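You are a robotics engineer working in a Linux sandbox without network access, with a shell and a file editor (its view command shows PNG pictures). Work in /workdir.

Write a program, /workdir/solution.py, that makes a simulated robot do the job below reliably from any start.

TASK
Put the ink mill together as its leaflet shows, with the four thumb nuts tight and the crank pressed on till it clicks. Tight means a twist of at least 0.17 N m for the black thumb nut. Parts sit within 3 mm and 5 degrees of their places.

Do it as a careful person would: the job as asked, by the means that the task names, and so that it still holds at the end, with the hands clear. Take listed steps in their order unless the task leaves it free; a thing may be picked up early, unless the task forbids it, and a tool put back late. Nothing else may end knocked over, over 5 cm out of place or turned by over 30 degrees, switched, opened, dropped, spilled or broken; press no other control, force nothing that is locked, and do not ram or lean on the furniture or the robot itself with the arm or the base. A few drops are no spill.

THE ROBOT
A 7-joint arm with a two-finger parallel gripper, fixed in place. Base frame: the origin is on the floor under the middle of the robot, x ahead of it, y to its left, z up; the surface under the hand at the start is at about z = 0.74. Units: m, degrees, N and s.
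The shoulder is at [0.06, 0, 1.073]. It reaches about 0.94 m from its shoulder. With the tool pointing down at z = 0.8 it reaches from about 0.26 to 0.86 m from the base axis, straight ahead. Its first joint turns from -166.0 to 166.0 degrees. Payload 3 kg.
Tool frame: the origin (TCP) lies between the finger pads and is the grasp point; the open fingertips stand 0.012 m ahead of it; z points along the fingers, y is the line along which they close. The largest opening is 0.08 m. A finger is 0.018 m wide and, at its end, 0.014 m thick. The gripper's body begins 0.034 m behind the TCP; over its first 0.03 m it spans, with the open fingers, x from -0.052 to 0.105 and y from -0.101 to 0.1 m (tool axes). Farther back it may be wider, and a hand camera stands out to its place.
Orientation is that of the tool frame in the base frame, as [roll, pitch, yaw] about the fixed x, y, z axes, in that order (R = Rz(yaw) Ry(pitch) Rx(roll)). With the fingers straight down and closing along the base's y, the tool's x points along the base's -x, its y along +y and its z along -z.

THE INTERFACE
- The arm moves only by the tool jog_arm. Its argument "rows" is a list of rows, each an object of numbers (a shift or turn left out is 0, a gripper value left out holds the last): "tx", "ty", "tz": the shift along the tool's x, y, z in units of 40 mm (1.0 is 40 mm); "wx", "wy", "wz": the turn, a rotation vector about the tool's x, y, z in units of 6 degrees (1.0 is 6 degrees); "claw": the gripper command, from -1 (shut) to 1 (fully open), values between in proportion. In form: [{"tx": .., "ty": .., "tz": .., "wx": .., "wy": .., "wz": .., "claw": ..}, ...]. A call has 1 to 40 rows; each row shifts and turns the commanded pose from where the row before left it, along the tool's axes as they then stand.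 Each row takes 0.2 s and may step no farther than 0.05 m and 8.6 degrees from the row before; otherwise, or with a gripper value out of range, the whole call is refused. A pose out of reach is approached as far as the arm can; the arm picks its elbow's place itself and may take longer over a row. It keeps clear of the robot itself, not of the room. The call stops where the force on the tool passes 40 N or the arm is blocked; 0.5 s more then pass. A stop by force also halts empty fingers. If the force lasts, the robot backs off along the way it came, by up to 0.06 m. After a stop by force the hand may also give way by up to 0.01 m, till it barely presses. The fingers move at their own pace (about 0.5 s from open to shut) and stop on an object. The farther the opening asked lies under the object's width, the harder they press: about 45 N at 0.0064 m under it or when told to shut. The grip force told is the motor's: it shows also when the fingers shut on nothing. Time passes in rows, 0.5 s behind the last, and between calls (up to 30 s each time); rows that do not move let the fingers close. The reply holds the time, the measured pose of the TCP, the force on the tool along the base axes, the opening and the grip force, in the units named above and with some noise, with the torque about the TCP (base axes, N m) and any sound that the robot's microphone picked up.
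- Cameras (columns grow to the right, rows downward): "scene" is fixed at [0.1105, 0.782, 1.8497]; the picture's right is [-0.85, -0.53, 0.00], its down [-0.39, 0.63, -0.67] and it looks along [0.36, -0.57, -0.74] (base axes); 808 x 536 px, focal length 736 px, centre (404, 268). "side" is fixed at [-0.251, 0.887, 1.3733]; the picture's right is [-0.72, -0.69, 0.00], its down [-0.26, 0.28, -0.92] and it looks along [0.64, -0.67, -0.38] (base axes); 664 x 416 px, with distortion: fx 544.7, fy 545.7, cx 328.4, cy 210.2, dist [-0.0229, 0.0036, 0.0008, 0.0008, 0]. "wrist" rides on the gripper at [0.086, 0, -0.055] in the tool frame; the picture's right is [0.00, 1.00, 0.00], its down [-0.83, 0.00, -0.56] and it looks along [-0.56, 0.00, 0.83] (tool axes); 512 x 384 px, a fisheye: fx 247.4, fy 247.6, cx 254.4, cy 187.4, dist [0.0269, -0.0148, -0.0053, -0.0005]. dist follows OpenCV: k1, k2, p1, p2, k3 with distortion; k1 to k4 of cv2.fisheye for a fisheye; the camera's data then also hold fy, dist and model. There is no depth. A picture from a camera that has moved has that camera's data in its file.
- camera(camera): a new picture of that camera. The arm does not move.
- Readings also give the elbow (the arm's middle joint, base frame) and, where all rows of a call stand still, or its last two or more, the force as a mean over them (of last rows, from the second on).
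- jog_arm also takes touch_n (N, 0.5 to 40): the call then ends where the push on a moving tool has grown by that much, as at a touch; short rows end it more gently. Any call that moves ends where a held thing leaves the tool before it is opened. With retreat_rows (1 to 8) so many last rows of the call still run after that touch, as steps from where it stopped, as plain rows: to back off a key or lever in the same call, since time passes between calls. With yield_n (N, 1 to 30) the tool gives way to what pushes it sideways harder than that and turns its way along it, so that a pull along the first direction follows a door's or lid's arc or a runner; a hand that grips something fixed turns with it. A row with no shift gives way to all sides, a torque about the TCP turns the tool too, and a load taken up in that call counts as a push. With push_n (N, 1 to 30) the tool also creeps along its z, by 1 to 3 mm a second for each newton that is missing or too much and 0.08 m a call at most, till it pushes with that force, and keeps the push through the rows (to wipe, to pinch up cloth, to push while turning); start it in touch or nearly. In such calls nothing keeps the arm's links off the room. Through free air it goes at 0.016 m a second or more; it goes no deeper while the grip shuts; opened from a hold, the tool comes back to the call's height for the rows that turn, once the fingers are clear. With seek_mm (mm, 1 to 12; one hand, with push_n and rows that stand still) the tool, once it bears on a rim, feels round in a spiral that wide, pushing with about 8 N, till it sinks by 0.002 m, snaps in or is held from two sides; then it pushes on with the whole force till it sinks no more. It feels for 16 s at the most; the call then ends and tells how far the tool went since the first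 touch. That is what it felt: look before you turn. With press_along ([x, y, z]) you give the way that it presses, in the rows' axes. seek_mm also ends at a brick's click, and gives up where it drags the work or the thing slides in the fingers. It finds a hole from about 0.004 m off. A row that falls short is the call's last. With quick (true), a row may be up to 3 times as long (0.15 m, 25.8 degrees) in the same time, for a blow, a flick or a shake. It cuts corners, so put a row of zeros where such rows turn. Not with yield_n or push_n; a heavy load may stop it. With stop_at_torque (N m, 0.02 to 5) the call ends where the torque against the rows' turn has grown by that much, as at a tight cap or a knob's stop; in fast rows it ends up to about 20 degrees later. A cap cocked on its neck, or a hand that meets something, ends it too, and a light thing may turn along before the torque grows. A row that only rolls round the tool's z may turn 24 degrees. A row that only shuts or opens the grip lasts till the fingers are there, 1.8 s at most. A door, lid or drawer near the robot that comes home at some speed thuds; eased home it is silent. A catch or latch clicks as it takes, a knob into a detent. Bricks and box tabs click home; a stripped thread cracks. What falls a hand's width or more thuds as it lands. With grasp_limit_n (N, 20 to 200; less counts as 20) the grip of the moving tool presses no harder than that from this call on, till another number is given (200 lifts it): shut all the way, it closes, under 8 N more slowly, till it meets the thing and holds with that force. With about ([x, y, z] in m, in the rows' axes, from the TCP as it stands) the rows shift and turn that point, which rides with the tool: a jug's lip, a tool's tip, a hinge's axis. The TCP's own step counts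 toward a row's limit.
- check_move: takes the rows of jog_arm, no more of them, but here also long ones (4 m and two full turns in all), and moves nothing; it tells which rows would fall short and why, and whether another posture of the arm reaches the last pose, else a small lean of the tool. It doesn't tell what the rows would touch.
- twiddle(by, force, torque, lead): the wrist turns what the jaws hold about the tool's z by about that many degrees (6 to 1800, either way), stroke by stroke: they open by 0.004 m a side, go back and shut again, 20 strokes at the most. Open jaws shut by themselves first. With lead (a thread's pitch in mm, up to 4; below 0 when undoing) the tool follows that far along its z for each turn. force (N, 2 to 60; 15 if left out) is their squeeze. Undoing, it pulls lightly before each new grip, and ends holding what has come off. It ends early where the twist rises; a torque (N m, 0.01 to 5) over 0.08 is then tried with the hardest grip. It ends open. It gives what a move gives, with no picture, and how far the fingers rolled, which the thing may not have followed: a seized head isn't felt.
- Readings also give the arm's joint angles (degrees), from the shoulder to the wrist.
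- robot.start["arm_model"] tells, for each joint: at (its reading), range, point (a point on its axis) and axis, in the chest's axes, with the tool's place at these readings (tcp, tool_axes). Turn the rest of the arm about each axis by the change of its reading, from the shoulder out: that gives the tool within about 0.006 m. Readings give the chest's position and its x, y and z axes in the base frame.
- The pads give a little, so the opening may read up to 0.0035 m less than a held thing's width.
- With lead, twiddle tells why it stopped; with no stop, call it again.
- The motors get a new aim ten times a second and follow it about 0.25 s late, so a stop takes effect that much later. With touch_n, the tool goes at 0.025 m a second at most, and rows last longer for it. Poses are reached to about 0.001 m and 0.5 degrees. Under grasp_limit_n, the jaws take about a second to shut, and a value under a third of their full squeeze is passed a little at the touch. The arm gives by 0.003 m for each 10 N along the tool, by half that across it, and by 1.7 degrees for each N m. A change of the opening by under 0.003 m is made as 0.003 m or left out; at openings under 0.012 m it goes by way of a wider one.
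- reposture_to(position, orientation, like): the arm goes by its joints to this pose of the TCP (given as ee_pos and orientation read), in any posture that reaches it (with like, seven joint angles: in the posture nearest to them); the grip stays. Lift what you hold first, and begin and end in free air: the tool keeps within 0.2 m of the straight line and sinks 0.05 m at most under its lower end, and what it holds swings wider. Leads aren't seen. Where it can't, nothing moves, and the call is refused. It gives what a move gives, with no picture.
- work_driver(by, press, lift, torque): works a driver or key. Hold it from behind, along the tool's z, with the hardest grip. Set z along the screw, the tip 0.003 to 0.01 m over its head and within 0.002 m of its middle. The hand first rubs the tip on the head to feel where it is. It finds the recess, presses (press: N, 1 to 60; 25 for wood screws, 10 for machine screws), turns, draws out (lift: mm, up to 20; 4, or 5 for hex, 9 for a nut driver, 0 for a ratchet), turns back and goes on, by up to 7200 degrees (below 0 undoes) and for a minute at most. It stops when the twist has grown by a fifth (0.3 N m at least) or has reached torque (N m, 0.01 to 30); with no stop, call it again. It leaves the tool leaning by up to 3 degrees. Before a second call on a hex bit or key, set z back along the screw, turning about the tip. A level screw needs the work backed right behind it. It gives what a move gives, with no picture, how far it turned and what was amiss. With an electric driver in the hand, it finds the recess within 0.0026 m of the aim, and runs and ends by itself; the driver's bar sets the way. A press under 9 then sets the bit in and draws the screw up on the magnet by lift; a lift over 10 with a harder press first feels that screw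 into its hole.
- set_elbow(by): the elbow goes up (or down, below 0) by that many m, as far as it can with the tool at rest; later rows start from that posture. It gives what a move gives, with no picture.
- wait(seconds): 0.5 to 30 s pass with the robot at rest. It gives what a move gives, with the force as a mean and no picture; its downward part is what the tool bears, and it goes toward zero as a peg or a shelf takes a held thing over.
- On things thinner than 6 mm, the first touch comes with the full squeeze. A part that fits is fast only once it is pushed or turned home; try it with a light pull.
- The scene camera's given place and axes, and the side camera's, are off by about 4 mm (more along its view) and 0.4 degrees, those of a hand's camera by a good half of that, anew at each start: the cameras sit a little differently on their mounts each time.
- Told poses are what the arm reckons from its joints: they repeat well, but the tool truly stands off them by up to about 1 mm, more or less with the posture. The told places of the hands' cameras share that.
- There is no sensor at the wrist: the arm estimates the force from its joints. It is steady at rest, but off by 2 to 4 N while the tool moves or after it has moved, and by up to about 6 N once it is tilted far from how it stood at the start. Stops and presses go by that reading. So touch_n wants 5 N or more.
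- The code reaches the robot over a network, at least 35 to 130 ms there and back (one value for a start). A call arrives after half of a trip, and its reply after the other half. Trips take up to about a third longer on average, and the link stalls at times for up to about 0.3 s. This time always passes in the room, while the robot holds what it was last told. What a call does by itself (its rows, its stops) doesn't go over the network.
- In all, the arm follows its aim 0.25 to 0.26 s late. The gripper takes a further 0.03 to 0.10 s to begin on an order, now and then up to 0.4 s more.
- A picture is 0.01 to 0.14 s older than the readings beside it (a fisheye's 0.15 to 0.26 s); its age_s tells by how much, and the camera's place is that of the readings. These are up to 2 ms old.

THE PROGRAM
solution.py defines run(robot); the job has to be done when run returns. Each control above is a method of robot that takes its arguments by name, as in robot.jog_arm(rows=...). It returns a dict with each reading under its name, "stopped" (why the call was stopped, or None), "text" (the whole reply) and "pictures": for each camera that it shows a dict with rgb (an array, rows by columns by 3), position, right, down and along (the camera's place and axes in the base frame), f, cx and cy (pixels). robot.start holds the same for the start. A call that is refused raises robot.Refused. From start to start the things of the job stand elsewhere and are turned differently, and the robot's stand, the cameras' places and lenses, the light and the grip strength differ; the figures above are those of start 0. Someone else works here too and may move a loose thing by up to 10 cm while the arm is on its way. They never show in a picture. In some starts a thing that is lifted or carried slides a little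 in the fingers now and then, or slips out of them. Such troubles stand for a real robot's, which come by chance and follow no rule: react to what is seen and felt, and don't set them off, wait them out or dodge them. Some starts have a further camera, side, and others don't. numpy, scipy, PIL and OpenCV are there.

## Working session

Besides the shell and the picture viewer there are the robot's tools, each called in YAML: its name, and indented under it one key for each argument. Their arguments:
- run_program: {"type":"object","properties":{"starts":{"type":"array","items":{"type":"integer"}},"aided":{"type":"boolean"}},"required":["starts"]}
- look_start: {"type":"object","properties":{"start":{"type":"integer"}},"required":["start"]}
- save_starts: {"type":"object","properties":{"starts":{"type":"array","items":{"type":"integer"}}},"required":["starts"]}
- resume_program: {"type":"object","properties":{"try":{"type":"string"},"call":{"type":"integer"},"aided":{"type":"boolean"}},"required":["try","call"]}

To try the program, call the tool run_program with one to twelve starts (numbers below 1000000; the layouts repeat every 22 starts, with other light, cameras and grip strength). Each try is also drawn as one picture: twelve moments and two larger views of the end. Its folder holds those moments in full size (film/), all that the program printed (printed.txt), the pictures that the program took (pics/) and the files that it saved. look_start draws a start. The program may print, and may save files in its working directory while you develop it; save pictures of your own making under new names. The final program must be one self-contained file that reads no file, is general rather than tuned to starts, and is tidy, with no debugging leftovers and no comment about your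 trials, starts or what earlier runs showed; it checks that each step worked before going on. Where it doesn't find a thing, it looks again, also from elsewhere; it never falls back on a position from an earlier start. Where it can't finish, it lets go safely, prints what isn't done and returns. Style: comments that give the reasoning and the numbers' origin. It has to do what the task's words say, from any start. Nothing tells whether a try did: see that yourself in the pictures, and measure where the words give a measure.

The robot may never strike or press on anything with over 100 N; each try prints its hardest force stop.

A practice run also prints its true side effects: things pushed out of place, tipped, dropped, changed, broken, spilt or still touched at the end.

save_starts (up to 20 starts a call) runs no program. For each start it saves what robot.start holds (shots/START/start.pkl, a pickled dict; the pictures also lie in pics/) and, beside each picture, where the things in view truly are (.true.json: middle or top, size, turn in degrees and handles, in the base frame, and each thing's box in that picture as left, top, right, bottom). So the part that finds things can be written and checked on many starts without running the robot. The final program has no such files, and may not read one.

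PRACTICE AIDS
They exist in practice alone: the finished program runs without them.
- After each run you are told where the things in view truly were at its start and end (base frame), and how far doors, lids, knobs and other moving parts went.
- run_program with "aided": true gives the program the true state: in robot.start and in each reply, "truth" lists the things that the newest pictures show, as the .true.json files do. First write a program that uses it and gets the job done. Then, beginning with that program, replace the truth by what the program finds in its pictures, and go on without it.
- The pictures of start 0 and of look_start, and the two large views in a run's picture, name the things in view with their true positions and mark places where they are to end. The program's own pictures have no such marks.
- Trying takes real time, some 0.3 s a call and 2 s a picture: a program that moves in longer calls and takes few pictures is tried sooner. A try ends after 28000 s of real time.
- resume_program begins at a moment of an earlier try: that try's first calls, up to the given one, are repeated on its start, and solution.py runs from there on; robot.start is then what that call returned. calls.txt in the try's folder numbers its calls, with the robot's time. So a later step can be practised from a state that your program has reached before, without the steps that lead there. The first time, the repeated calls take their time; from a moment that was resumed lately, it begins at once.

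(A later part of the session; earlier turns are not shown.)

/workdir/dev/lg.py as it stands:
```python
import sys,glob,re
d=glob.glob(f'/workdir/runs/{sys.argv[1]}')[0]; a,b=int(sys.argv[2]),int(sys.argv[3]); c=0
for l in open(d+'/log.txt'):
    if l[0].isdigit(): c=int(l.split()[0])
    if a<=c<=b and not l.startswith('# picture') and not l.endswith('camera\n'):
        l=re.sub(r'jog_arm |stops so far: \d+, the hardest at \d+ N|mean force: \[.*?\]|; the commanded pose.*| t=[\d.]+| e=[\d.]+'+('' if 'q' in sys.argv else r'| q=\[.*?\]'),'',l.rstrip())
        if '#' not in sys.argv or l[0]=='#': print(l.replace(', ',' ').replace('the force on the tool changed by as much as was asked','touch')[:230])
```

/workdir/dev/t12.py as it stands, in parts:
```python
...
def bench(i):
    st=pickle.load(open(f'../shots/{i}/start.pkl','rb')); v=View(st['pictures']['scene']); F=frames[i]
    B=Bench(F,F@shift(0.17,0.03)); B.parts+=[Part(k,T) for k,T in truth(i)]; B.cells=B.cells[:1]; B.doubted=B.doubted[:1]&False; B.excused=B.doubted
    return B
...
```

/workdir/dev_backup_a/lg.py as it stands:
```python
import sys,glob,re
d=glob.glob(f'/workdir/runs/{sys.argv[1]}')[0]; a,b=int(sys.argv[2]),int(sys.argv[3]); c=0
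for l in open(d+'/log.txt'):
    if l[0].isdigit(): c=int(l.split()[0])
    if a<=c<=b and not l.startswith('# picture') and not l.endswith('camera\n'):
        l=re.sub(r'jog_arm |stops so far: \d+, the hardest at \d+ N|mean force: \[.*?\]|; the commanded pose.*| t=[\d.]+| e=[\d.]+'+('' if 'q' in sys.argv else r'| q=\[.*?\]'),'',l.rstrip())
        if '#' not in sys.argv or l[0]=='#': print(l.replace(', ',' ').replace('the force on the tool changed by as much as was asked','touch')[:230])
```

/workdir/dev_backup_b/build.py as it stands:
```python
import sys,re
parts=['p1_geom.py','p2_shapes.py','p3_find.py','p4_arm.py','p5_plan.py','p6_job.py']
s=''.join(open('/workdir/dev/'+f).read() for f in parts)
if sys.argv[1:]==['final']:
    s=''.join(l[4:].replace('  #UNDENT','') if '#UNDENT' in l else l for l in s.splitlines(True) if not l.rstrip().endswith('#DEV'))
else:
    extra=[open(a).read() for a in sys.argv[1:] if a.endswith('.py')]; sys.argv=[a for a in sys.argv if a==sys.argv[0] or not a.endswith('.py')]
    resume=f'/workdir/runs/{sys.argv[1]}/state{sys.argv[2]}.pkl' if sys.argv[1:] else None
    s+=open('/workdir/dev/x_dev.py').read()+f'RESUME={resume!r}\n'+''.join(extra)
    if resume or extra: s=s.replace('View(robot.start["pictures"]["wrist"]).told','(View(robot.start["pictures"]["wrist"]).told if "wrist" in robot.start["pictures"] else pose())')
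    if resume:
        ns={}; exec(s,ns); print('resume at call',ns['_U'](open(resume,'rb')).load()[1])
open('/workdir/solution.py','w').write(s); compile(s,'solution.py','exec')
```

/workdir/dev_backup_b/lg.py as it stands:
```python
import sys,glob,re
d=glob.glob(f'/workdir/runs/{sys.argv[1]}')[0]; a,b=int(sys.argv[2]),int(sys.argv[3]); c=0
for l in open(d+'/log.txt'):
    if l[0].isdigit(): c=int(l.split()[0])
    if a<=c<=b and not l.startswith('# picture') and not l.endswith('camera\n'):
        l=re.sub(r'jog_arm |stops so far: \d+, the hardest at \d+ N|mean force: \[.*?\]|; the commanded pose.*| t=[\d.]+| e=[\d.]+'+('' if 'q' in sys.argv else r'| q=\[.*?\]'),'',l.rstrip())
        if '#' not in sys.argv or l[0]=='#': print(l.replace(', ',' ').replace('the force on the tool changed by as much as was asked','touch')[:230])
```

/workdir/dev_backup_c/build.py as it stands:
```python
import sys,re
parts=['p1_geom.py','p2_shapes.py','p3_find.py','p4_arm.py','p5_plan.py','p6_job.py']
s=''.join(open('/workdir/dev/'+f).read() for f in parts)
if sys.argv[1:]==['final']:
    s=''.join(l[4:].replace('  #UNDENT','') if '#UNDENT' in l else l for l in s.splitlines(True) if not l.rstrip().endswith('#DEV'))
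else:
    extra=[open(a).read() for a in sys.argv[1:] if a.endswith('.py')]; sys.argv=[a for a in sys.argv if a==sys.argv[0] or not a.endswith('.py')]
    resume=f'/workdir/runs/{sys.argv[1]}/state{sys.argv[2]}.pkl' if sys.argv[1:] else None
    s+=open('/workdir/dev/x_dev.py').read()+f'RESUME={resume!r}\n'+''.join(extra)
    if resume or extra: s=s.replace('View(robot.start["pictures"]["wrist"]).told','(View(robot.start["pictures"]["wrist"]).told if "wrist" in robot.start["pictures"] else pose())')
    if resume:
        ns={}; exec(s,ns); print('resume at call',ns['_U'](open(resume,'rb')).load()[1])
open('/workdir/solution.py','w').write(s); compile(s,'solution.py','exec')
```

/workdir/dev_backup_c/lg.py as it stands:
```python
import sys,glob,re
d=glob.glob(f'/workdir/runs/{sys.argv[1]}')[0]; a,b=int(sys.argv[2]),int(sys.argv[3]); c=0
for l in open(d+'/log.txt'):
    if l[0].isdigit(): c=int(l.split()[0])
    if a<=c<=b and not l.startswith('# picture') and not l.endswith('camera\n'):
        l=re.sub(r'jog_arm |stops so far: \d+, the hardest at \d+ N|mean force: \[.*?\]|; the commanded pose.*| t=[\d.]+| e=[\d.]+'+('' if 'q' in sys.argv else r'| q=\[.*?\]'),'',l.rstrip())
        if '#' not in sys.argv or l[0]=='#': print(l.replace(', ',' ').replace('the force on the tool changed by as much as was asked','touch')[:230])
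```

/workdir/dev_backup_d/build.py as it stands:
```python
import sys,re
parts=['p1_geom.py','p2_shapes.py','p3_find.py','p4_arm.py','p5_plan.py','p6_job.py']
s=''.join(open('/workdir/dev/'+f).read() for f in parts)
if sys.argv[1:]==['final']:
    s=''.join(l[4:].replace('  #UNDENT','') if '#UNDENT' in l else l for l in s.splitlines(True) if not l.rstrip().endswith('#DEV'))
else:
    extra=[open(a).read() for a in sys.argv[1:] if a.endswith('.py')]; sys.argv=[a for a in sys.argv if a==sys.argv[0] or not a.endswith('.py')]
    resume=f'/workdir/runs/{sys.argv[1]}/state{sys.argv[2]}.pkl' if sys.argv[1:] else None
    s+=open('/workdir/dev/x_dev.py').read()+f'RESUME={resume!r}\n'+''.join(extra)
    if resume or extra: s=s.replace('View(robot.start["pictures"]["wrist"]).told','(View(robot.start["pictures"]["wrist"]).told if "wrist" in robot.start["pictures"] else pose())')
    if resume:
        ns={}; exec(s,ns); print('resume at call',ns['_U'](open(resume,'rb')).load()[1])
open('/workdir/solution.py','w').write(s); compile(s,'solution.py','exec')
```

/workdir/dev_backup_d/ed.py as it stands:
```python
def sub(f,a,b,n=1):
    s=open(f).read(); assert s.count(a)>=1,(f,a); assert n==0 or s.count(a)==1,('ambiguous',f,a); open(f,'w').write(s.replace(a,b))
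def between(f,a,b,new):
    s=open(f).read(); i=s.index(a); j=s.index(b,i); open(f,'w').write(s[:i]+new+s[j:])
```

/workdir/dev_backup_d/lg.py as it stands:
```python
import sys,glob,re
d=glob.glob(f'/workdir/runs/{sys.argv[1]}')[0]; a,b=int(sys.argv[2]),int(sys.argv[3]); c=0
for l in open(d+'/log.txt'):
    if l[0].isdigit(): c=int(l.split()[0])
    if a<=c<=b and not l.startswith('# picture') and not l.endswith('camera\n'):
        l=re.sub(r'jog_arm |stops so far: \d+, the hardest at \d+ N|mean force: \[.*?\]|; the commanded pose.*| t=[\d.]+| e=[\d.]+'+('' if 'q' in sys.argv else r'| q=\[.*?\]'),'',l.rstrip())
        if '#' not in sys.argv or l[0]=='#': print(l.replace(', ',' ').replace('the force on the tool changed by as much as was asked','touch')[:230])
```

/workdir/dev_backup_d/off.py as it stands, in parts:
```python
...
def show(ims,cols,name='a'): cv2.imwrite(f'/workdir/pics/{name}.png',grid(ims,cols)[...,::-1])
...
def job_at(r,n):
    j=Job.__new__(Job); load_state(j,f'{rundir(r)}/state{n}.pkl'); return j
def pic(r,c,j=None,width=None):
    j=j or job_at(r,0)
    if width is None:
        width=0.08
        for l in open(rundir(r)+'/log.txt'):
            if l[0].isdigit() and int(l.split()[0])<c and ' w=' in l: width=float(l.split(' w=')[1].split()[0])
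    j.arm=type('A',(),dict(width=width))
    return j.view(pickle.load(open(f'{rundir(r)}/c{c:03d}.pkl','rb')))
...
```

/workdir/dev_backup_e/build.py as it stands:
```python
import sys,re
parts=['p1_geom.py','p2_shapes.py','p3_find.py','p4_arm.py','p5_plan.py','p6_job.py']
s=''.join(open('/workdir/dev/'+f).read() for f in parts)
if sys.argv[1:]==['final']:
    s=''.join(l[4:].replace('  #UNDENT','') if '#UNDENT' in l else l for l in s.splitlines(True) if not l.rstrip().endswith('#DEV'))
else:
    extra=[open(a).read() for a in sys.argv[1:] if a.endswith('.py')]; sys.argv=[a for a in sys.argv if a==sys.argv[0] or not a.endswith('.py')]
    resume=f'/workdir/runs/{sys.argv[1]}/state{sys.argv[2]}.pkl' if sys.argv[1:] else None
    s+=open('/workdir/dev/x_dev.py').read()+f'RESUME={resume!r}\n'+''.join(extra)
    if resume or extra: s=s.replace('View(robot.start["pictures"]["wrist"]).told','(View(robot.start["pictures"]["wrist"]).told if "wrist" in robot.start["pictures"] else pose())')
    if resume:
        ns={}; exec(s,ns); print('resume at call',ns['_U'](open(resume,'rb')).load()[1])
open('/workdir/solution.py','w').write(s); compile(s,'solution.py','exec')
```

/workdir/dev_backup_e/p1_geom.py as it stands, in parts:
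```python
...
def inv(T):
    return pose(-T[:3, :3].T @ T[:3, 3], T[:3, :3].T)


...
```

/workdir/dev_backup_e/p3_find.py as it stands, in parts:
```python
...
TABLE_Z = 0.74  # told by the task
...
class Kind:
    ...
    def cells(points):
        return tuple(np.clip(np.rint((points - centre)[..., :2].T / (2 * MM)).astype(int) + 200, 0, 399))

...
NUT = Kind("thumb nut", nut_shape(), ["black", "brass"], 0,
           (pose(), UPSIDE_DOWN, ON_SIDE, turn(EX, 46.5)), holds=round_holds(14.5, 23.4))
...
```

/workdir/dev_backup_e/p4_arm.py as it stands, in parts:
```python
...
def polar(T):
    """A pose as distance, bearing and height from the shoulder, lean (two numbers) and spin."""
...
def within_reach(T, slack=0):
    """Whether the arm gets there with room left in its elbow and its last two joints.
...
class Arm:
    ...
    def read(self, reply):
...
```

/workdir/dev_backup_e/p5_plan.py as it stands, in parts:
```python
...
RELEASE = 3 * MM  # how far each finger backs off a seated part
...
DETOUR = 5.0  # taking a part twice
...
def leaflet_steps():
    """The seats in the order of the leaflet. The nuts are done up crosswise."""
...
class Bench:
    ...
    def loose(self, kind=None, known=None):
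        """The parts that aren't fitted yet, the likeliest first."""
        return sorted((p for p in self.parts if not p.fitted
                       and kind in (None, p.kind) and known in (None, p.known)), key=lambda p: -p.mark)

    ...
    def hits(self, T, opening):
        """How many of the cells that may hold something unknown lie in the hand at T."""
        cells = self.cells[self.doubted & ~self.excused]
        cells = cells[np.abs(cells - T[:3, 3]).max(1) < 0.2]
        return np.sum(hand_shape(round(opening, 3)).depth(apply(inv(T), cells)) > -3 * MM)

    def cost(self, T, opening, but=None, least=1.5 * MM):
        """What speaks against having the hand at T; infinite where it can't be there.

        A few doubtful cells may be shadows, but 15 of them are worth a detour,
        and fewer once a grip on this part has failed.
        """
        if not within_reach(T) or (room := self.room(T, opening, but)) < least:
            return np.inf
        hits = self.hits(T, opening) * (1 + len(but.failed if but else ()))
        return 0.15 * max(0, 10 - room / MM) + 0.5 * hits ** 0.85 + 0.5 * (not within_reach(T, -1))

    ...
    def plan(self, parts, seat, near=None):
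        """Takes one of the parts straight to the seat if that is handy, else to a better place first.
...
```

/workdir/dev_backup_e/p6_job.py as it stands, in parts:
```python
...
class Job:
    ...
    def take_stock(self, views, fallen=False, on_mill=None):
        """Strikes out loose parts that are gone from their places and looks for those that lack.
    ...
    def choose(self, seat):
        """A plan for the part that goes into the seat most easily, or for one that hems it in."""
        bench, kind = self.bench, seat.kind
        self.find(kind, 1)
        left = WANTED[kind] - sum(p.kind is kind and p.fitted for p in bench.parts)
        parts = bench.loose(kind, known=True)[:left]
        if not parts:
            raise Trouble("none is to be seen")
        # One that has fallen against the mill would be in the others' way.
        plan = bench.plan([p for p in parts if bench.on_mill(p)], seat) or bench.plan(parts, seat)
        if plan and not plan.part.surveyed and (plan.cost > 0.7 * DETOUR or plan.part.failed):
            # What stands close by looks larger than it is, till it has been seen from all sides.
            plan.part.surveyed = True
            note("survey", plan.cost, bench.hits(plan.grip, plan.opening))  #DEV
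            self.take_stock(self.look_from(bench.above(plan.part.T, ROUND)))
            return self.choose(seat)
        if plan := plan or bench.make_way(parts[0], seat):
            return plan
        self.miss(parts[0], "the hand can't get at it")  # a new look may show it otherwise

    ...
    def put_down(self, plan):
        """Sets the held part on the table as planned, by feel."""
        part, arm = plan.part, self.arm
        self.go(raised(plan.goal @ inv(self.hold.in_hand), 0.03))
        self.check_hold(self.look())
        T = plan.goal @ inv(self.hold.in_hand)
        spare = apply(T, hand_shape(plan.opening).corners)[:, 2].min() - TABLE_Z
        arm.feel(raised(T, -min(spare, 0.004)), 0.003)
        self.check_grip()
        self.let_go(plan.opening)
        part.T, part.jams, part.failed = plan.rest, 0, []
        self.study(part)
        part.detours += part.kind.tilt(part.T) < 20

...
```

```bash
cd /workdir/dev && cp solution.py /tmp/x 2>/dev/null; python build.py final && wc -l ../solution.py && awk 'length>100{print length": "FNR": "$0}' ../solution.py | cut -c1-150; cp ../solution.py /tmp/final_before_tidy.py; cat ed.py; which pyflakes flake8 pylint black ruff 2>/dev/null; python -c "import pyflakes" ; python -c "import pycodestyle"
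```

```text
2212 ../solution.py
102: 23:     return np.array([a[1] * b[2] - a[2] * b[1], a[2] * b[0] - a[0] * b[2], a[0] * b[1] - a[1] * b[0]])
104: 195:         """Points and tangents of all edges, with the lips and the rods' flanks as the eye sees them."""
108: 575:     """Red and blue against green (logarithms) at every fourth pixel, and where these may be the table's."""
101: 578:     near = plain & (np.linalg.norm(view.on_level(grid, TABLE_Z)[..., :2] - (0.45, 0), axis=-1) < 0.5)
103: 593:     """For each colour a map of the picture that tells where it shows; "open" is what isn't covered."""
102: 677:         self.name, self.shape, self.period, self.usual, self.plain = name, shape, period, usual, plain
102: 771:     return T, np.average([e.support(T) for e in edges], weights=[len(e.points) + 1e-9 for e in edges])
102: 856:             support * np.average(shares, weights=seen + 1e-9) * min(1, 1.7 * seen.max()) / kind.plain)
101: 864:         if -0.003 < kind.height(propped) < max(0.025, kind.height(T) + 0.005) and 0.8 * other > mark:
101: 895:         if mark > 0.6 * LIKELY and not any(overlap(kind, T, k.shape, place) for _, k, place in kept):
105: 901:     """Makes sure from close views how a part lies near T: as thought, end for end, or another way up."""
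104: 903:     found = [examine_fallen(kind, views, about(middle, turn(EZ, a)) @ T, cover, WIDE) for a in (0, 180)]
105: 914:         return tuple(np.clip(np.rint((points - centre)[..., :2].T / (2 * MM)).astype(int) + 200, 0, 399))
106: 937:         right = np.mean([shows(v, colour, v.project(points[:, :80] + lift[:, None])).T for v in views], 0)
101: 950:         drawn = let_down(places + rng.normal(size=(kept, 3)) * size * MM, turned(kept, size) @ turns)
105: 954:                            (8, *NARROW), PROPPED) for k in np.argsort(-merits)[:60]), key=lambda f: f[1])
103: 965:         edges = [Edges(v, FRAME.shape, frame @ motion(x[6:]), reach, c) for v, c in zip(views, covers)]
106: 990:             a, b = (view.project(apply(turn(EZ, yaw), rim + j * inward) + places[:, None]) for j in SIDES)
107: 991:             merits[:, k] += np.nansum(np.tanh(5 * (view.sample(b, light) - view.sample(a, light))), axis=1)
101: 1014:             bare = seen[:, :-4] & seen[:, 4:] & (np.linalg.norm(tint[:, :-4] - table, axis=2) < 0.05)
104: 1015:             # Over 2 cm the table's own tint changes by less than 4 %, its brightness by less than 20 %.
102: 1087:     along = np.clip((UPPER_ARM ** 2 - FOREARM ** 2 + reach ** 2) / (2 * reach), -UPPER_ARM, UPPER_ARM)
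102: 1191:         corner = np.r_[(here if here[2] < there[2] else there)[:2], max(here[2], there[2]), there[3:]]
103: 1203:             if np.linalg.norm(miss[:3]) < tolerance and np.degrees(np.linalg.norm(miss[3:])) < degrees:
102: 1324:         Seat(BAR, (0, WALL_Y, WALL_TOP), STUD_TOP - WALL_TOP, short=10.5),  # a finger meets the gears
102: 1365:                     cost = 0.11 * kind.tilt(rest) + 0.004 * early ** 2 + 0.3 * drop / MM + 0.01 * lean
103: 1373:         self.frame, self.leaflet = Part(FRAME, frame, fitted=True), Part(LEAFLET, leaflet, fitted=True)
103: 1389:                        and kind in (None, p.kind) and known in (None, p.known)), key=lambda p: -p.mark)
104: 1417:         """How far hand and forearm keep from the table, the walls and the known things, up to AMPLE."""
109: 1424:             return np.minimum(-hand.depth(apply(back, points)), np.linalg.norm(off, axis=1) - FOREARM_RADIUS)
103: 1489:                 if level and skew > 3 and any(overlap(kind, squared, *c, 0) for c in self.cover(part)):
104: 1506:             all_round = part.kind in (NUT, HOPPER) and not hold[0][:2].any() and abs(part.T[2, 2]) > 0.9
104: 1507:             for side, (twist, tilt, back), lean in itertools.product(SIDES, manner, range(-60, 61, 10)):
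105: 1530:             if seat.kind is NUT and (np.hypot(*plan.in_hand[:2, 3]) > 2.5 * MM or abs(polar(T)[5]) > 31):
106: 1534:             cost += max(self.cost(seat.before(frame, mm) @ T, plan.width + 2 * RELEASE, plan.part, MM / 2)
101: 1563:                        for plan in grips for cost, goal, rest in releases(plan)), key=lambda w: w[0])
102: 1580:         """Takes one of the parts straight to the seat if that is handy, else to a better place first.
102: 1615:                 T = from_polar((np.clip(far, 0.32, 0.77) - pull, bearing, TABLE_Z + 0.21, 0, 0, spin))
102: 1631:             for a, up, pull in itertools.product(turns, (0.05, 0.09, 0.14), np.arange(0, 0.25, 0.04)):
103: 1632:                 T = shift(x, y, top + up) @ turn(EZ, heading(part.T[:3, 0]) + a) @ shift(-0.035) @ DOWN
106: 1698:         self.hold_width, self.as_taken = 0.0, None  # the jaws' width and the part's pose in them at first
104: 1817:                 bench.parts = [p for p in bench.parts if p not in rivals] + [Part(kind, T, mark, known)]
106: 1935:         """Measures how the part sits in the jaws, where it may have slid. Tells whether that is clear."""
104: 2039:         """Presses the crank home. Tells whether it was heard to click, or else holds against a pull."""
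103: 2059:             """Goes back for a new stroke, and follows the thread to half a stroke ahead of the nut."""
105: 2068:             """Each move leaves the reading off by some 0.1 N m, so it is taken after many short ones."""
102: 2101:         """How much of the part these views show in or over its seat, and by how far it stands out."""
102: 2119:         if (support < 0.6 or out > SEATED) and (views := self.look_from(self.bench.viewpoints(part))):
101: 2124:         """Puts the held part into its seat and checks it. One that sits badly is taken out again."""
101: 2129:             again = dataclasses.replace(self.hold, grip=arm.T, opening=self.hold.width + 2 * RELEASE)
105: 2149:         for part, goal in itertools.product(self.bench.loose(seat.kind), seat.poses(self.bench.frame.T)):
def sub(f,a,b,n=1):
    s=open(f).read(); assert s.count(a)>=1,(f,a); assert n==0 or s.count(a)==1,('ambiguous',f,a); open(f,'w').write(s.replace(a,b))
def between(f,a,b,new):
    s=open(f).read(); i=s.index(a); j=s.index(b,i); open(f,'w').write(s[:i]+new+s[j:])Traceback (most recent call last):
  File "<string>", line 1, in <module>
    import pyflakes
ModuleNotFoundError: No module named 'pyflakes'
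Traceback (most recent call last):
  File "<string>", line 1, in <module>
    import pycodestyle
ModuleNotFoundError: No module named 'pycodestyle'
```

```bash
cd /workdir/dev && python lg.py 029_start72 640 720 '#' | cut -c1-220 | tail -70
```

```text
# twists 0.0294 -0.013 [-0.04 0 0.04 -0.09 0.03 0.01 0.02 -0 -0.06 -0.05 -0.04 0.03 -0.14 -0.06 -0.07 0.1 -0.06 -0.06 -0.01 0.15]
# twists 0 0.0435 [-0.03 -0.07 -0.1 0.1 -0.1 -0.02 -0.04 -0.08 -0.07 0.02 -0.04 0.07 0.05 0.04 0.09 0.18 0.14 0.15 0.03 0.27]
# twists 0.0294 -0.0178 [-0.01 0.01 -0.07 0.03 0.02 -0.07 -0.03 -0.1 -0.01 -0.01 -0.06 -0.05 0.04 -0.02 -0.13 0.01 0.12 -0.02 -0.02 0.04]
```

```bash
cd /workdir/dev && python rep.py 029 12 | grep -A16 start72 | cut -c1-220; grep -n "get hold" -B14 ../runs/029_start72/log.txt | cut -c1-200 | tail -64
```

```text
== 029_start72 step 18 calls 811 t 1285.5  cal0.768 12:0.22 13:0.18 14:0.21 15:0.06 15:0.20 
   15/549 TROUBLE the fingers don't get hold of it
   15/555 studied thumb nut 0.872 0 [4.63e-11 -1.36e-10 1]
   15/557 take 3.68 True 0.0234 0.039 [0.664 31.7 0.759 -0.23 -8 88.3] skew 8 [-1.76e-10 0 18.7]
   15/561 TROUBLE the fingers don't get hold of it
   15/563 take 5.79 True 0.0234 0.031 [0.666 31.5 0.762 8.36 13.6 58.5] skew 16 [8.55e-10 0 22.1]
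   15/567 TROUBLE the fingers don't get hold of it
   15/573 studied thumb nut 0.863 0 [-1.05e-10 2.44e-10 1]
   15/575 take 5.8 False 0.0234 0.037 [0.664 31.7 0.757 17 -10.5 58.4] skew 1.03e-15 [5.76 -1.55e-09 15.8]
   15/589 studied thumb nut 0.915 0.203 [-0.0027 -0.00229 1]
   16/750: stopped in row 3: the held thing left the tool
   16/750 MISS it slipped out of the fingers
   16/752 found hopper 0.918 [0.0385 0.391 -0.000327] 0
   16/756 studied hopper 0.884 0 [1.29e-11 -2.19e-10 1]
   16/756 TROUBLE it slipped out of the fingers
   ... 16
== 029_start73 step 18 calls 912 t 1456.2  cal0.68 12:0.20 13:0.20 14:0.14 14:0.24 15:0.17 
805-540 jog_arm ((rows 15)) t=860.5 p=[0.6258, 0.3492, 0.9494] F=[-3.2, 0.1, -1.1] M=[-0.04, -0.26, 0.04] w=0.0801 g=0.1 e=0.03 q=[18, 28, 16, 99, -9, 54, -85] 
806-541 camera
807-542 jog_arm ((rows 14)) t=863.9 p=[0.6256, 0.349, 0.9503] F=[-3.1, -0.7, -2.2] M=[0.04, -0.27, -0.02] w=0.0801 g=0.0 e=0.06 q=[5, 31, 31, 98, -19, 56, -168] 
808-543 camera
809-544 jog_arm ((rows 23)) t=869.7 p=[0.626, 0.3495, 0.8092] F=[-3.8, 0.2, -0.7] M=[0.0, -0.27, 0.04] w=0.037 g=0.0 e=0.02 q=[26, 41, 7, 100, -6, 40, -54] 
810-545 camera
811-# close look thumb nut 0.78 [-0.2 -1.0 0.0 | -0.0 0.0 0.0]
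812-# picture s545near
813-# take 2.64 True 0.0234 0.037 [0.664 31.7 0.755 0 -0 58.4] skew 2.82e-19 [1.37e-09 1e-10 14.5]
814-546 jog_arm ((rows 2)) t=871.2 p=[0.6255, 0.3487, 0.8008] F=[-3.7, -1.1, -0.1] M=[0.11, -0.38, 0.08] w=0.037 g=0.1 e=0.02 q=[26, 42, 6, 100, -7, 39, -54] 
815-547 jog_arm ((rows 10) (touch_n 6)) t=872.8 p=[0.6257, 0.3494, 0.7869] F=[-2.4, 0.9, -1.1] M=[-0.16, -0.25, 0.08] w=0.037 g=0.0 e=0.02 q=[26, 43, 7, 99, -7, 38, -54] stopped in row 5: the force on
816-# gripped 0.037 [-0.8 -0.2 -32.4 | -0.0 -0.3 -0.1]
817-548 jog_arm ((rows 1)) t=873.5 p=[0.6251, 0.3487, 0.7874] F=[-2.4, 1.1, -2.9] M=[-0.09, -0.15, 0.0] w=0.037 g=0.2 e=0.02 q=[26, 43, 6, 99, -7, 38, -54] mean force: [-2.24, 1.0, -1.61]
818-549 jog_arm ((rows 3)) t=874.7 p=[0.6259, 0.3483, 0.8084] F=[-3.6, -0.4, 1.5] M=[0.04, -0.35, 0.04] w=0.037 g=0.1 e=0.02 q=[26, 41, 6, 100, -7, 40, -54] 
819:# TROUBLE the fingers don't get hold of it
--
828-# identify ((0.853 0) (0.872 0) (0.866 0))
829-# picture s555study0
830-# picture s555study1
831-# studied thumb nut 0.872 0 [4.63e-11 -1.36e-10 1]
832-556 jog_arm ((rows 21)) t=895.3 p=[0.6243, 0.3489, 0.8134] F=[-4.0, -0.8, 0.1] M=[0.1, -0.33, -0.02] w=0.0392 g=0.0 e=0.04 q=[20, 39, 12, 107, -15, 28, -78] 
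833-557 camera
834-# close look thumb nut 0.795 [-0.6 0.6 0.0 | 0.0 0.0 0.0]
835-# picture s557near
836-# take 3.68 True 0.0234 0.039 [0.664 31.7 0.759 -0.23 -8 88.3] skew 8 [-1.76e-10 0 18.7]
837-558 jog_arm ((rows 2)) t=898.6 p=[0.6255, 0.3484, 0.8035] F=[-3.8, 1.3, -0.1] M=[-0.1, -0.18, -0.04] w=0.0392 g=0.1 e=0.04 q=[20, 40, 12, 106, -16, 27, -78] 
838-559 jog_arm ((rows 9) (touch_n 6)) t=900.3 p=[0.6254, 0.3482, 0.7889] F=[-5.3, -1.2, -1.1] M=[0.23, -0.55, 0.04] w=0.0392 g=0.1 e=0.04 q=[20, 42, 11, 106, -16, 26, -78] stopped in row 5: the force
839-# gripped 0.0392 [0.6 -4.4 -30.0 | 0.3 -0.1 -0.1]
840-560 jog_arm ((rows 1)) t=901.0 p=[0.6256, 0.3482, 0.789] F=[-4.8, -1.0, -1.4] M=[0.21, -0.49, 0.05] w=0.0392 g=0.1 e=0.04 q=[20, 42, 11, 106, -16, 26, -78] mean force: [-5.0, -0.99, -1.23]
841-561 jog_arm ((rows 3)) t=902.2 p=[0.6241, 0.3488, 0.8129] F=[-2.6, 0.8, -0.4] M=[-0.05, -0.18, -0.09] w=0.0392 g=0.0 e=0.04 q=[20, 39, 12, 107, -16, 28, -78] 
842:# TROUBLE the fingers don't get hold of it
843-562 jog_arm ((rows 14)) t=907.8 p=[0.6281, 0.3486, 0.8171] F=[-2.7, 0.4, -0.9] M=[-0.11, -0.35, 0.04] w=0.031 g=0.1 e=0.01 q=[20, 48, 13, 84, -2, 63, -60] 
844-563 camera
845-# close look thumb nut 0.764 [-0.3 0.2 0.0 | 0.0 0.0 0.0]
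846-# picture s563near
847-# take 5.79 True 0.0234 0.031 [0.666 31.5 0.762 8.36 13.6 58.5] skew 16 [8.55e-10 0 22.1]
848-564 jog_arm ((rows 2)) t=911.8 p=[0.6281, 0.3488, 0.8065] F=[-3.5, -1.4, 0.1] M=[0.13, -0.31, 0.2] w=0.031 g=0.1 e=0.01 q=[20, 49, 13, 84, -2, 62, -60] 
849-565 jog_arm ((rows 9) (touch_n 6)) t=913.7 p=[0.6286, 0.3495, 0.7869] F=[-3.1, 0.5, 1.8] M=[-0.02, -0.23, -0.04] w=0.031 g=0.0 e=0.01 q=[20, 51, 13, 84, -2, 60, -59] stopped in row 7: the force on
850-# gripped 0.031 [-0.9 6.2 -24.3 | 0.2 -0.2 0.3]
851-566 jog_arm ((rows 1)) t=914.4 p=[0.6288, 0.3493, 0.7869] F=[-3.4, -0.1, 1.4] M=[-0.01, -0.25, -0.04] w=0.031 g=0.0 e=0.01 q=[20, 51, 13, 84, -2, 60, -59] mean force: [-3.43, -0.12, 1.51]
852-567 jog_arm ((rows 3)) t=915.6 p=[0.6271, 0.3481, 0.8167] F=[-3.6, -1.6, -0.7] M=[0.18, -0.28, 0.06] w=0.031 g=0.0 e=0.01 q=[20, 48, 13, 84, -2, 63, -59] 
853:# TROUBLE the fingers don't get hold of it
```

```bash
cd /workdir/dev && ls ../runs/029_start72 | head; ls ../runs/029_start72/pics | grep -E "^5(3[5-9]|4[0-5])" ; sed -n 790,812p ../runs/029_start72/log.txt | cut -c1-160; python - <<'E'
import cv2,glob,numpy as np
fs=sorted(glob.glob('/workdir/runs/029_start72/pics/5[34]*_wrist.png'))[-5:-1]
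print(fs)
ims=[cv2.imread(f) for f in fs]
cv2.imwrite('/workdir/pics/a.png',np.vstack([np.hstack(ims[:2]),np.hstack(ims[2:4])]))
E
```

```text
c002.pkl
c004.pkl
c006.pkl
c008.pkl
c010.pkl
c012.pkl
c014.pkl
c016.pkl
c018.pkl
c020.pkl
531 jog_arm ((rows 1)) t=841.5 p=[0.7332, -0.1729, 0.835] F=[-3.7, -0.4, -1.5] M=[-0.11, -0.36, 0.03] w=0.0231 g=36.1 e=0.00 q=[-16, 42, 2, 92, -1, 46, -75] 
532 jog_arm ((rows 1)) t=842.3 p=[0.7333, -0.1729, 0.835] F=[-1.2, -0.2, -1.5] M=[-0.03, -0.43, 0.11] w=0.0229 g=35.9 e=0.00 q=[-15, 42, 1, 92, 0, 46, -70] 
# twists 0 0.182 [0.05 -0.01 0.1 0.02 0.04 0.19 0.29 0.2 0.38 0.17 0.08 0.29 0.2 0.04 0.25 0.31 0.2 0.11 0.03 0.11]
533 jog_arm ((rows 1)) t=843.2 p=[0.7333, -0.1729, 0.8351] F=[-1.4, 0.0, -1.6] M=[0.04, -0.23, 0.02] w=0.0297 g=0.0 e=0.00 q=[-15, 42, 1, 92, 0, 46, -70] mean f
534 jog_arm ((rows 6)) t=845.0 p=[0.7332, -0.1729, 0.8808] F=[-0.9, 0.2, -4.6] M=[0.01, -0.03, -0.14] w=0.0297 g=0.2 e=0.00 q=[-15, 38, 1, 92, 0, 50, -70] 
535 camera
# frame 0.477 [0.0 0.4 0.3 | 0.1 -0.0 0.0]
# seated 0.994 0.486 (0.981 1) [0.6 -0.7 0.5 | -0.1 -0.5 0.0] 
# picture s535in
# ======== step 15 call 535 cpu 52.2
# survey 5.34 15
536 jog_arm ((rows 25)) t=853.4 p=[0.6265, 0.3491, 0.9497] F=[-3.1, 1.2, -1.2] M=[-0.15, -0.19, -0.07] w=0.0801 g=0.2 e=0.02 q=[42, 28, -12, 98, 7, 54, 86] 
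537 camera
538 jog_arm ((rows 14)) t=856.9 p=[0.6257, 0.3506, 0.9508] F=[-2.7, 0.8, -2.9] M=[-0.13, -0.27, -0.02] w=0.0801 g=0.0 e=0.01 q=[29, 27, 3, 98, -1, 54, 1] 
539 camera
540 jog_arm ((rows 15)) t=860.5 p=[0.6258, 0.3492, 0.9494] F=[-3.2, 0.1, -1.1] M=[-0.04, -0.26, 0.04] w=0.0801 g=0.1 e=0.03 q=[18, 28, 16, 99, -9, 54, -85] 
541 camera
542 jog_arm ((rows 14)) t=863.9 p=[0.6256, 0.349, 0.9503] F=[-3.1, -0.7, -2.2] M=[0.04, -0.27, -0.02] w=0.0801 g=0.0 e=0.06 q=[5, 31, 31, 98, -19, 56, -168] 
543 camera
544 jog_arm ((rows 23)) t=869.7 p=[0.626, 0.3495, 0.8092] F=[-3.8, 0.2, -0.7] M=[0.0, -0.27, 0.04] w=0.037 g=0.0 e=0.02 q=[26, 41, 7, 100, -6, 40, -54] 
545 camera
# close look thumb nut 0.78 [-0.2 -1.0 0.0 | -0.0 0.0 0.0]
# picture s545near
[]Traceback (most recent call last):
  File "<stdin>", line 5, in <module>
    return _nx.concatenate(arrs, 1, dtype=dtype, casting=casting)
           ~~~~~~~~~~~~~~~^^^^^^^^^^^^^^^^^^^^^^^^^^^^^^^^^^^^^^^
ValueError: need at least one array to concatenate
```

```bash
cd /workdir/dev && ls ../runs/029_start72 | grep -v "^c[0-9]" | head -40 | tr '\n' ' '; cat off.py | head -50
```

```text
calls.txt film film.png log.txt pics printed.txt s024near.jpg s029held.jpg s031held.jpg s037in.jpg s039near.jpg s044held.jpg s046held.jpg s048held.jpg s053in.jpg s055near.jpg s060held.jpg s062held.jpg s071in.jpg s073near.jpg s078held.jpg s080held.jpg s086in.jpg s088near.jpg s093held.jpg s095held.jpg s104in.jpg s106near.jpg s111held.jpg s113held.jpg s118in.jpg s120near.jpg s125held.jpg s128held.jpg s133in.jpg s135near.jpg s140held.jpg s142held.jpg s148in.jpg s150near.jpg import json,pickle,time,sys,glob,os
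exec(''.join(open(f'/workdir/dev/{f}').read() for f in ('p1_geom.py','p2_shapes.py','p3_find.py','p4_arm.py','p5_plan.py','p6_job.py','x_dev.py')))
def note(*a): print('#',*map(_fmt,a))
def sketch(*a): pass
def grid(ims,cols):
    ims=list(ims)
    while len(ims)%cols: ims.append(np.zeros_like(ims[0]))
    return np.vstack([np.hstack(ims[i:i+cols]) for i in range(0,len(ims),cols)])
def show(ims,cols,name='a'): cv2.imwrite(f'/workdir/pics/{name}.png',grid(ims,cols)[...,::-1])
def rundir(r): return glob.glob(f'/workdir/runs/{r}*')[0]
def job_at(r,n):
    j=Job.__new__(Job); load_state(j,f'{rundir(r)}/state{n}.pkl'); return j
def pic(r,c,j=None,width=None):
    j=j or job_at(r,0)
    if width is None:
        width=0.08
        for l in open(rundir(r)+'/log.txt'):
            if l[0].isdigit() and int(l.split()[0])<c and ' w=' in l: width=float(l.split(' w=')[1].split()[0])
    j.arm=type('A',(),dict(width=width))
    return j.view(pickle.load(open(f'{rundir(r)}/c{c:03d}.pkl','rb')))
def ortho(v,T,hx,hy,s=0.2,gain=1.8,tick=10):
    """plane z=0 of T; picture right=+x, up=+y; mm"""
    g=np.mgrid[-hx:hx:s,hy:-hy:-s].T; P=apply(T,np.dstack([g,0*g[...,0]])*MM)
    im=np.clip(v.sample(v.project(P),v.rgb.astype(np.float32))*gain,0,255).astype(np.uint8).copy()
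    for i in range(-int(hx/tick),int(hx/tick)+1):
        u=int(round((hx+i*tick)/s)); cv2.putText(im,str(i*tick),(u-8,10),0,0.33,(255,255,0),1)
        for j in range(-int(hy/tick),int(hy/tick)+1):
            w=int(round((hy-j*tick)/s)); cv2.circle(im,(u,w),1,(255,0,255) if i and j else (255,255,0),-1)
            if i==0: cv2.putText(im,str(j*tick),(0,w+3),0,0.33,(255,255,0),1)
    return im
def close(v,at,half,n=450,gain=1.5,items=(),cover=()):
    c=v.project(np.array(at)); r=half*v.focal[0]/np.linalg.norm(at-v.eye); k=n/2/r
    M=np.array([[k,0,n/2-k*c[0]],[0,k,n/2-k*c[1]]]); im=np.clip(cv2.warpAffine(v.rgb,M,(n,n),flags=cv2.INTER_CUBIC)*float(gain),0,255).astype(np.uint8)
    for sh,T in items:
        e=Edges(v,sh,T,2,[*v.cover,*cover])
        if not len(e.points): continue
        for p,m,s in zip(v.project(apply(T,e.points))*k+M[:,2],e.misses(T),e.strength):
            cv2.circle(im,(int(p[0]*16),int(p[1]*16)),10,(0,255,255) if abs(m)<1 and s>6 else (255,0,0),-1,cv2.LINE_AA,4)
    return im
KN=dict(dish=DISH,block=BLOCK,white=ROLLER,grey=DRIVE,bar=BAR,nut=NUT,hopper=HOPPER,guard=GUARD)
def truth(i):
    seen={}
    for c in ['scene','wrist','side']:
        for t in json.load(open(f'/workdir/shots/{i}/pics/000_{c}.true.json'))['things']: seen[tuple(t['centre'])]=t
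    out=[]
    for t in seen.values():
        k=t['name'].split()[-1]; x,y,z=t['centre']; a=t['yaw']
        if k=='roller':
            k=t['name'].split()[0]
            if k=='white': T=shift(x,y,.7637)@turn(EZ,a+180)@shift(0,-0.0065,0)
```

```bash
cd /workdir/dev && cat > t.py <<'E'
exec(open('off.py').read())
r='029_start72'; j=job_at(r,15)
show([pic(r,c,j).rgb for c in (537,539,541,545)],2)
E
python t.py
```

```text
(no output)
```

View /workdir/pics/a.png

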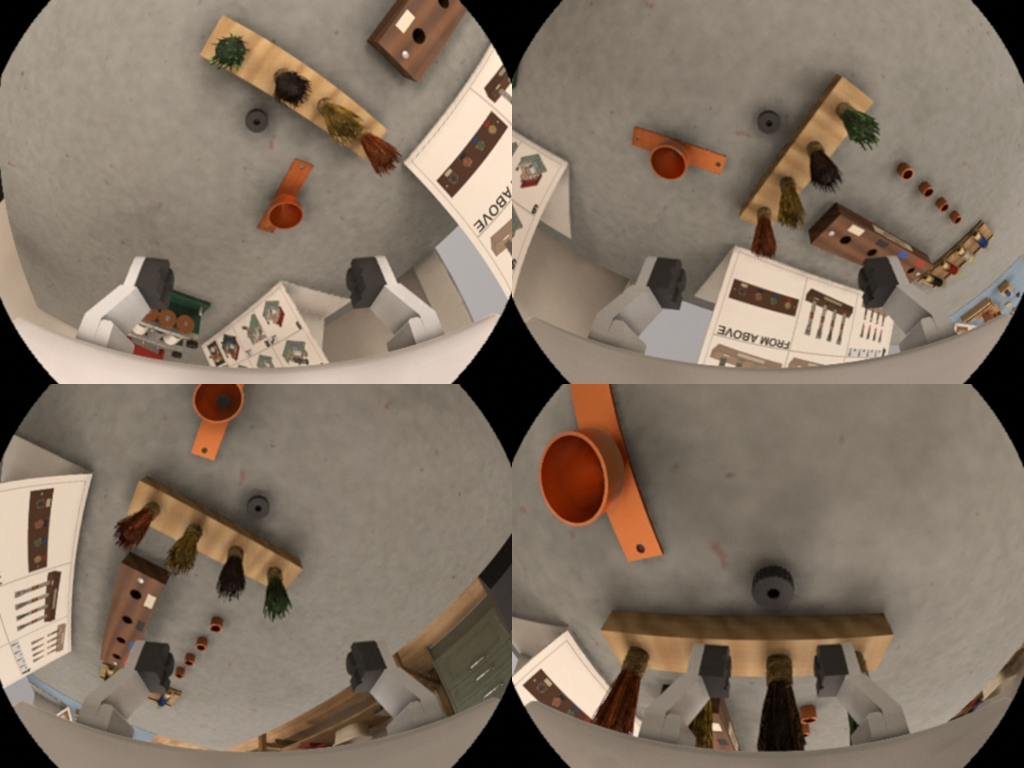

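```bash
cd /workdir/runs && ls -d 0[2]* | cut -c1-3 | sort | uniq -c | tr '\n' ' '; python - <<'E'
import glob,re
for f in sorted(glob.glob('/workdir/runs/02[0269]_*/log.txt')):
    L=open(f).read().splitlines(); step=None; sv=None
    for i,l in enumerate(L):
        if l.startswith('# ======== step'): step=l.split()[3]; sv=None
        if l.startswith('# survey'): sv=l[9:]
        if l.startswith('# take'): tk=l
        if l.startswith('# gripped'):
            z=[float(a) for a in re.findall(r'-?[\d.]+(?:e-?\d+)?',l[9:])]
            if z[3]<-3: print(f.split('/')[3],step,'sv',sv,tk[7:80],'|',l[10:50])
n=0
for f in sorted(glob.glob('/workdir/runs/02[69]_*/log.txt')):
    s=re.findall(r'# survey (\S+) (\d+)',open(f).read()); n+=len(s)
    print(f.split('/')[3],[(a,b) for a,b in s if int(b)>0])
print(n)
E
```

```text
     12 020       1 021      12 022       6 024       4 025      12 026       8 027       6 028      12 029 020_start25 6 sv None 0.512 True 0.0148 0.029 [0.44 -39.8 0.755 0 -0 57.9] skew 6e-16 [-1.08e-0 | 0.0289 [-0.6 -0.6 -10.4 | 0.0 -0.0 -0.1]
020_start25 6 sv None 2.31 True 0.0148 0.029 [0.44 -39.8 0.757 -16.9 10.8 57.5] skew 1.6e-15 [- | 0.0289 [2.9 0.1 -10.0 | -0.1 -0.0 0.1]
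020_start25 6 sv None 3.07 True 0.0148 0.029 [0.44 -39.8 0.757 16.9 -10.7 57.7] skew 1.65e-15 [ | 0.0289 [-2.9 0.2 -8.7 | 0.1 -0.1 -0.2]
020_start25 6 sv None 2.01 True 0.0148 0.035 [0.44 -39.8 0.755 0 -0 42.9] skew 15 [-4.19e-09 0  | 0.0348 [-0.7 -0.6 -10.4 | -0.3 0.1 0.2]
020_start28 15 sv None 4.3 True 0.0234 0.037 [0.665 31.6 0.762 0 -0 58.5] skew 7.53e-19 [1.43e-0 | 0.0372 [-0.3 -0.1 -26.4 | 0.1 -0.2 0.1]
022_start45 6 sv None 4.77 True 0.0148 0.043 [0.791 2.78 0.768 -2.47 -23.9 84.1] skew 28.1 [-0. | 0.014 [-0.7 -1.8 -3.3 | 0.2 -0.0 0.2]
022_start50 15 sv None 12.5 True 0.0234 0.037 [0.664 31.9 0.755 0 -0 -31.9] skew 9.26e-26 [-1.94 | 0.0367 [-0.7 -0.3 -45.0 | -0.1 0.4 0.3]
022_start50 15 sv None 12.8 True 0.0234 0.037 [0.664 31.8 0.754 0 -0 -1.82] skew 7.74e-16 [5.13e | 0.0367 [-0.3 0.1 -44.2 | -0.1 -0.3 0.1]
022_start50 15 sv None 13 True 0.0234 0.037 [0.664 31.7 0.754 0 -0 28.2] skew 8.63e-16 [1.42e-09 | 0.0367 [-0.8 -0.0 -44.1 | -0.1 0.1 -0.0]
022_start50 15 sv None 13.2 True 0.0234 0.037 [0.666 31.7 0.754 0 -0 148] skew 7.1e-19 [5.3e-10  | 0.0367 [-0.3 0.2 -44.7 | -0.0 -0.0 0.1]
022_start50 15 sv None 13.3 True 0.0234 0.037 [0.665 31.7 0.755 0 -0 58.3] skew 0 [1.86e-09 -2.6 | 0.0367 [-0.1 0.0 -33.7 | 0.0 0.1 -0.0]
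022_start50 15 sv None 13.3 True 0.0234 0.037 [0.667 31.8 0.755 0 -0 178] skew 8.68e-16 [-1.48e- | 0.0367 [0.3 0.3 -44.1 | 0.4 0.0 0.0]
022_start50 15 sv None 13.3 True 0.0234 0.037 [0.665 31.9 0.755 0 -0 -91.9] skew 9.97e-16 [-3.02 | 0.0367 [1.1 0.9 -43.6 | -0.6 0.0 -0.1]
022_start50 15 sv None 13.3 True 0.0234 0.037 [0.665 31.7 0.755 0 -0 88.4] skew 4.21e-16 [3.22e- | 0.0367 [-0.2 -1.4 -43.9 | 0.4 -0.2 -0.0]
022_start50 15 sv None 13.5 True 0.0234 0.037 [0.666 31.7 0.755 0 -0 118] skew 1.59e-15 [2.13e-0 | 0.0367 [0.1 -0.5 -44.0 | 0.3 0.2 -0.1]
022_start50 15 sv None 13.5 True 0.0234 0.037 [0.664 31.9 0.755 0 -0 -61.8] skew 5.26e-16 [-3.82 | 0.0367 [0.1 -0.1 -43.9 | -0.5 -0.1 0.1]
022_start50 15 sv None 15.2 True 0.0234 0.034 [0.664 31.6 0.762 7.64 -14.1 119] skew 16 [3.71e-0 | 0.0339 [0.1 -5.1 -17.0 | 0.3 0.1 -0.2]
022_start50 15 sv None 15.2 True 0.0234 0.034 [0.662 31.9 0.762 7.57 -14.1 -61.7] skew 16 [-5e-0 | 0.0339 [-0.4 5.7 -17.2 | -0.1 0.1 0.1]
022_start50 15 sv None 15.3 True 0.0234 0.031 [0.662 31.8 0.762 -8.4 -13.6 58.3] skew 16 [6.21e- | 0.0308 [-0.0 -8.3 -27.3 | 0.3 -0.1 -0.1]
022_start50 15 sv None 15.4 True 0.0234 0.032 [0.663 31.9 0.762 -14.1 -7.57 28.2] skew 16 [5.13e | 0.0308 [-3.6 -16.7 -53.6 | -2.8 -1.6 -0.
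022_start50 15 sv None 15.5 True 0.0234 0.032 [0.664 32 0.762 -16 0.515 -1.84] skew 16 [2.77e-09 | 0.0308 [-4.3 -12.2 -52.5 | -3.3 -0.3 -0.
022_start50 15 sv None 15.7 True 0.0234 0.032 [0.666 31.9 0.762 -16 0.464 178] skew 16 [-4.32e-0 | 0.0308 [4.3 11.7 -53.0 | 3.0 0.3 0.4]
026_start54 11 sv None 1.7 True 0.014 0.028 [0.766 87.2 0.754 0 -0 -27.1] skew 2.01e-15 [-42 1.5 | 0.0277 [-0.4 0.6 -42.9 | -0.1 0.1 0.0]
026_start58 16 sv None 3.43 True 0.044 0.057 [0.859 67.4 0.773 -3.75 -23.7 81] skew 24 [-2.6e-08 | 0.0571 [0.6 -10.7 -22.8 | -0.0 0.1 0.1]
026_start58 16 sv 3.93 0 3.93 True 0.044 0.057 [0.86 67.5 0.773 -3.83 -23.7 -99.2] skew 24 [1.43e- | 0.0569 [0.1 9.6 -23.4 | 0.1 -0.1 -0.1]
029_start72 15 sv 5.34 15 2.64 True 0.0234 0.037 [0.664 31.7 0.755 0 -0 58.4] skew 2.82e-19 [1.37e- | 0.037 [-0.8 -0.2 -32.4 | -0.0 -0.3 -0.1]
029_start72 15 sv 5.34 15 3.68 True 0.0234 0.039 [0.664 31.7 0.759 -0.23 -8 88.3] skew 8 [-1.76e-10 | 0.0392 [0.6 -4.4 -30.0 | 0.3 -0.1 -0.1]
029_start72 15 sv 5.34 15 5.79 True 0.0234 0.031 [0.666 31.5 0.762 8.36 13.6 58.5] skew 16 [8.55e-1 | 0.031 [-0.9 6.2 -24.3 | 0.2 -0.2 0.3]
026_start54 []
026_start55 []
026_start56 []
026_start57 []
026_start58 []
026_start59 []
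026_start60 [('15.2', '17')]
026_start61 []
026_start62 []
026_start63 []
026_start64 []
026_start65 []
029_start66 []
029_start67 []
029_start68 []
029_start69 []
029_start70 []
029_start71 [('6.3', '1')]
029_start72 [('5.34', '15')]
029_start73 []
029_start74 []
029_start75 []
029_start76 []
029_start77 []
56
```

```bash
cd /workdir/dev && cat > t.py <<'E'
exec(open('off.py').read())
import sys
for r in sys.argv[1:]:
    out=[]
    for n,seat in enumerate(leaflet_steps()):
        j=job_at(r,n); b=j.bench
        parts=b.loose(seat.kind,known=True)
        p=parts and b.plan(parts,seat)
        if p:
            h=b.hits(p.grip,p.opening); g=b.hits(p.goal@inv(p.in_hand),p.width+2*RELEASE)
            if h or g: out.append(f'{n}:{h}/{g}({p.cost:.1f})')
    print(r,*out,flush=True)
E
export OMP_NUM_THREADS=1 OPENBLAS_NUM_THREADS=1; (timeout 560 python t.py 029_start{66,67,68,69,70,71,72,73,74,75,76,77} > /tmp/a.txt 2>&1 &) ; timeout 560 python t.py 026_start{54,55,56,57,58,59,60,61,62,63,64,65} 2>&1 | tail -14; cat /tmp/a.txt
```

```text
026_start54
026_start55 2:1/0(1.0) 3:1/0(1.0)
026_start56
026_start57 0:2/0(2.0) 6:3/0(1.8)
026_start58
026_start59
026_start60 4:4/0(2.1) 6:17/0(15.2)
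026_start61 6:2/0(2.6) 11:2/0(3.5)
026_start62
026_start63 5:1/0(1.0)
026_start64 14:1/0(0.8)
026_start65
029_start66
029_start67 15:1/0(0.9)
029_start68
029_start69
029_start70
029_start71 15:1/0(6.3)
029_start72 15:15/0(5.3)
029_start73 4:1/0(1.0) 14:3/0(1.6) 15:4/0(2.0)
029_start74
029_start75 5:4/0(3.0)
029_start76
029_start77
```

```bash
cd /workdir/dev && cp -r /workdir/dev /workdir/dev_backup_f 2>/dev/null; grep -A26 "survey 15.2" ../runs/026_start60/log.txt | grep '^#' | cut -c1-160; python - <<'E'
from ed import *
between('p5_plan.py','        A few doubtful cells may be shadows','        if not within_reach(T) or','''        Some 15 doubtful cells are worth a detour, since a few may be shadows. Those
        that are left after a survey from all sides are real, and count four times.
        """
''')
sub('p5_plan.py','hits = self.hits(T, opening) * (1 + len(but.failed if but else ()))','hits = self.hits(T, opening) * (1 + 3 * but.surveyed + len(but.failed) if but else 1)')
sub('p6_job.py','''        if plan and not plan.part.surveyed and (plan.cost > 0.7 * DETOUR or plan.part.failed):
''','''        if plan and not plan.part.surveyed and (
                plan.cost > 0.7 * DETOUR or plan.part.failed or bench.hits(plan.grip, plan.opening)):
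''')
sub('p6_job.py','part.T, part.jams, part.failed = plan.rest, 0, []','part.T, part.jams, part.failed, part.surveyed = plan.rest, 0, [], False')
E
cat > t.py <<'E'
exec(open('off.py').read())
r='029_start72'; j=job_at(r,15); b=j.bench; seat=leaflet_steps()[15]
vs=[pic(r,c,j) for c in (537,539,541,543)]
j.take_stock(vs)
part=b.loose(NUT)[0]
for sv in (False,True):
    part.surveyed=sv; p=b.plan([part],seat); print(sv,p.cost,p.rest is None,b.hits(p.grip,p.opening),polar(p.grip).round(2))
c=b.cells[b.doubted&~b.excused]; c=c[np.linalg.norm((c-part.T[:3,3])[:,:2],axis=1)<0.08]
print(np.histogram(c[:,2]-TABLE_Z,np.arange(0,.14,.01))[0])
E
python t.py
```

```text
# survey 15.2 17
# close look bearing block 0.955 [-1.6 -0.9 -0.0 | -0.0 -0.0 0.9]
# picture s153near
# take 0.515 True 0.0148 0.029 [0.68 -20 0.755 0 -0 64] skew 1.67e-15 [-9.15e-10 -9.92e-10 15]
# gripped 0.0146 [0.7 0.4 0.5 | 0.2 -0.0 -0.0]
# in hand 0.0146 0.946 [-1.2 -0.5 0.5 | -0.0 -0.0 0.1]
# picture s158held
# in hand 0.0146 0.911 [-0.5 0.0 0.2 | -0.1 0.0 0.2]
# picture s160held
# frame 0.696 [-0.2 0.4 -0.0 | 0.0 -0.0 0.1]
False 2.6414840112646387 True 6 [ 0.66 31.71  0.75  0.   -0.   58.29]
True 5.4000020165686 False 0 [ 0.66 31.71  0.76  8.51 -5.26 58.29]
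[13 34 32 17 11  7 10  8  5  0  0  0  0  0]
```

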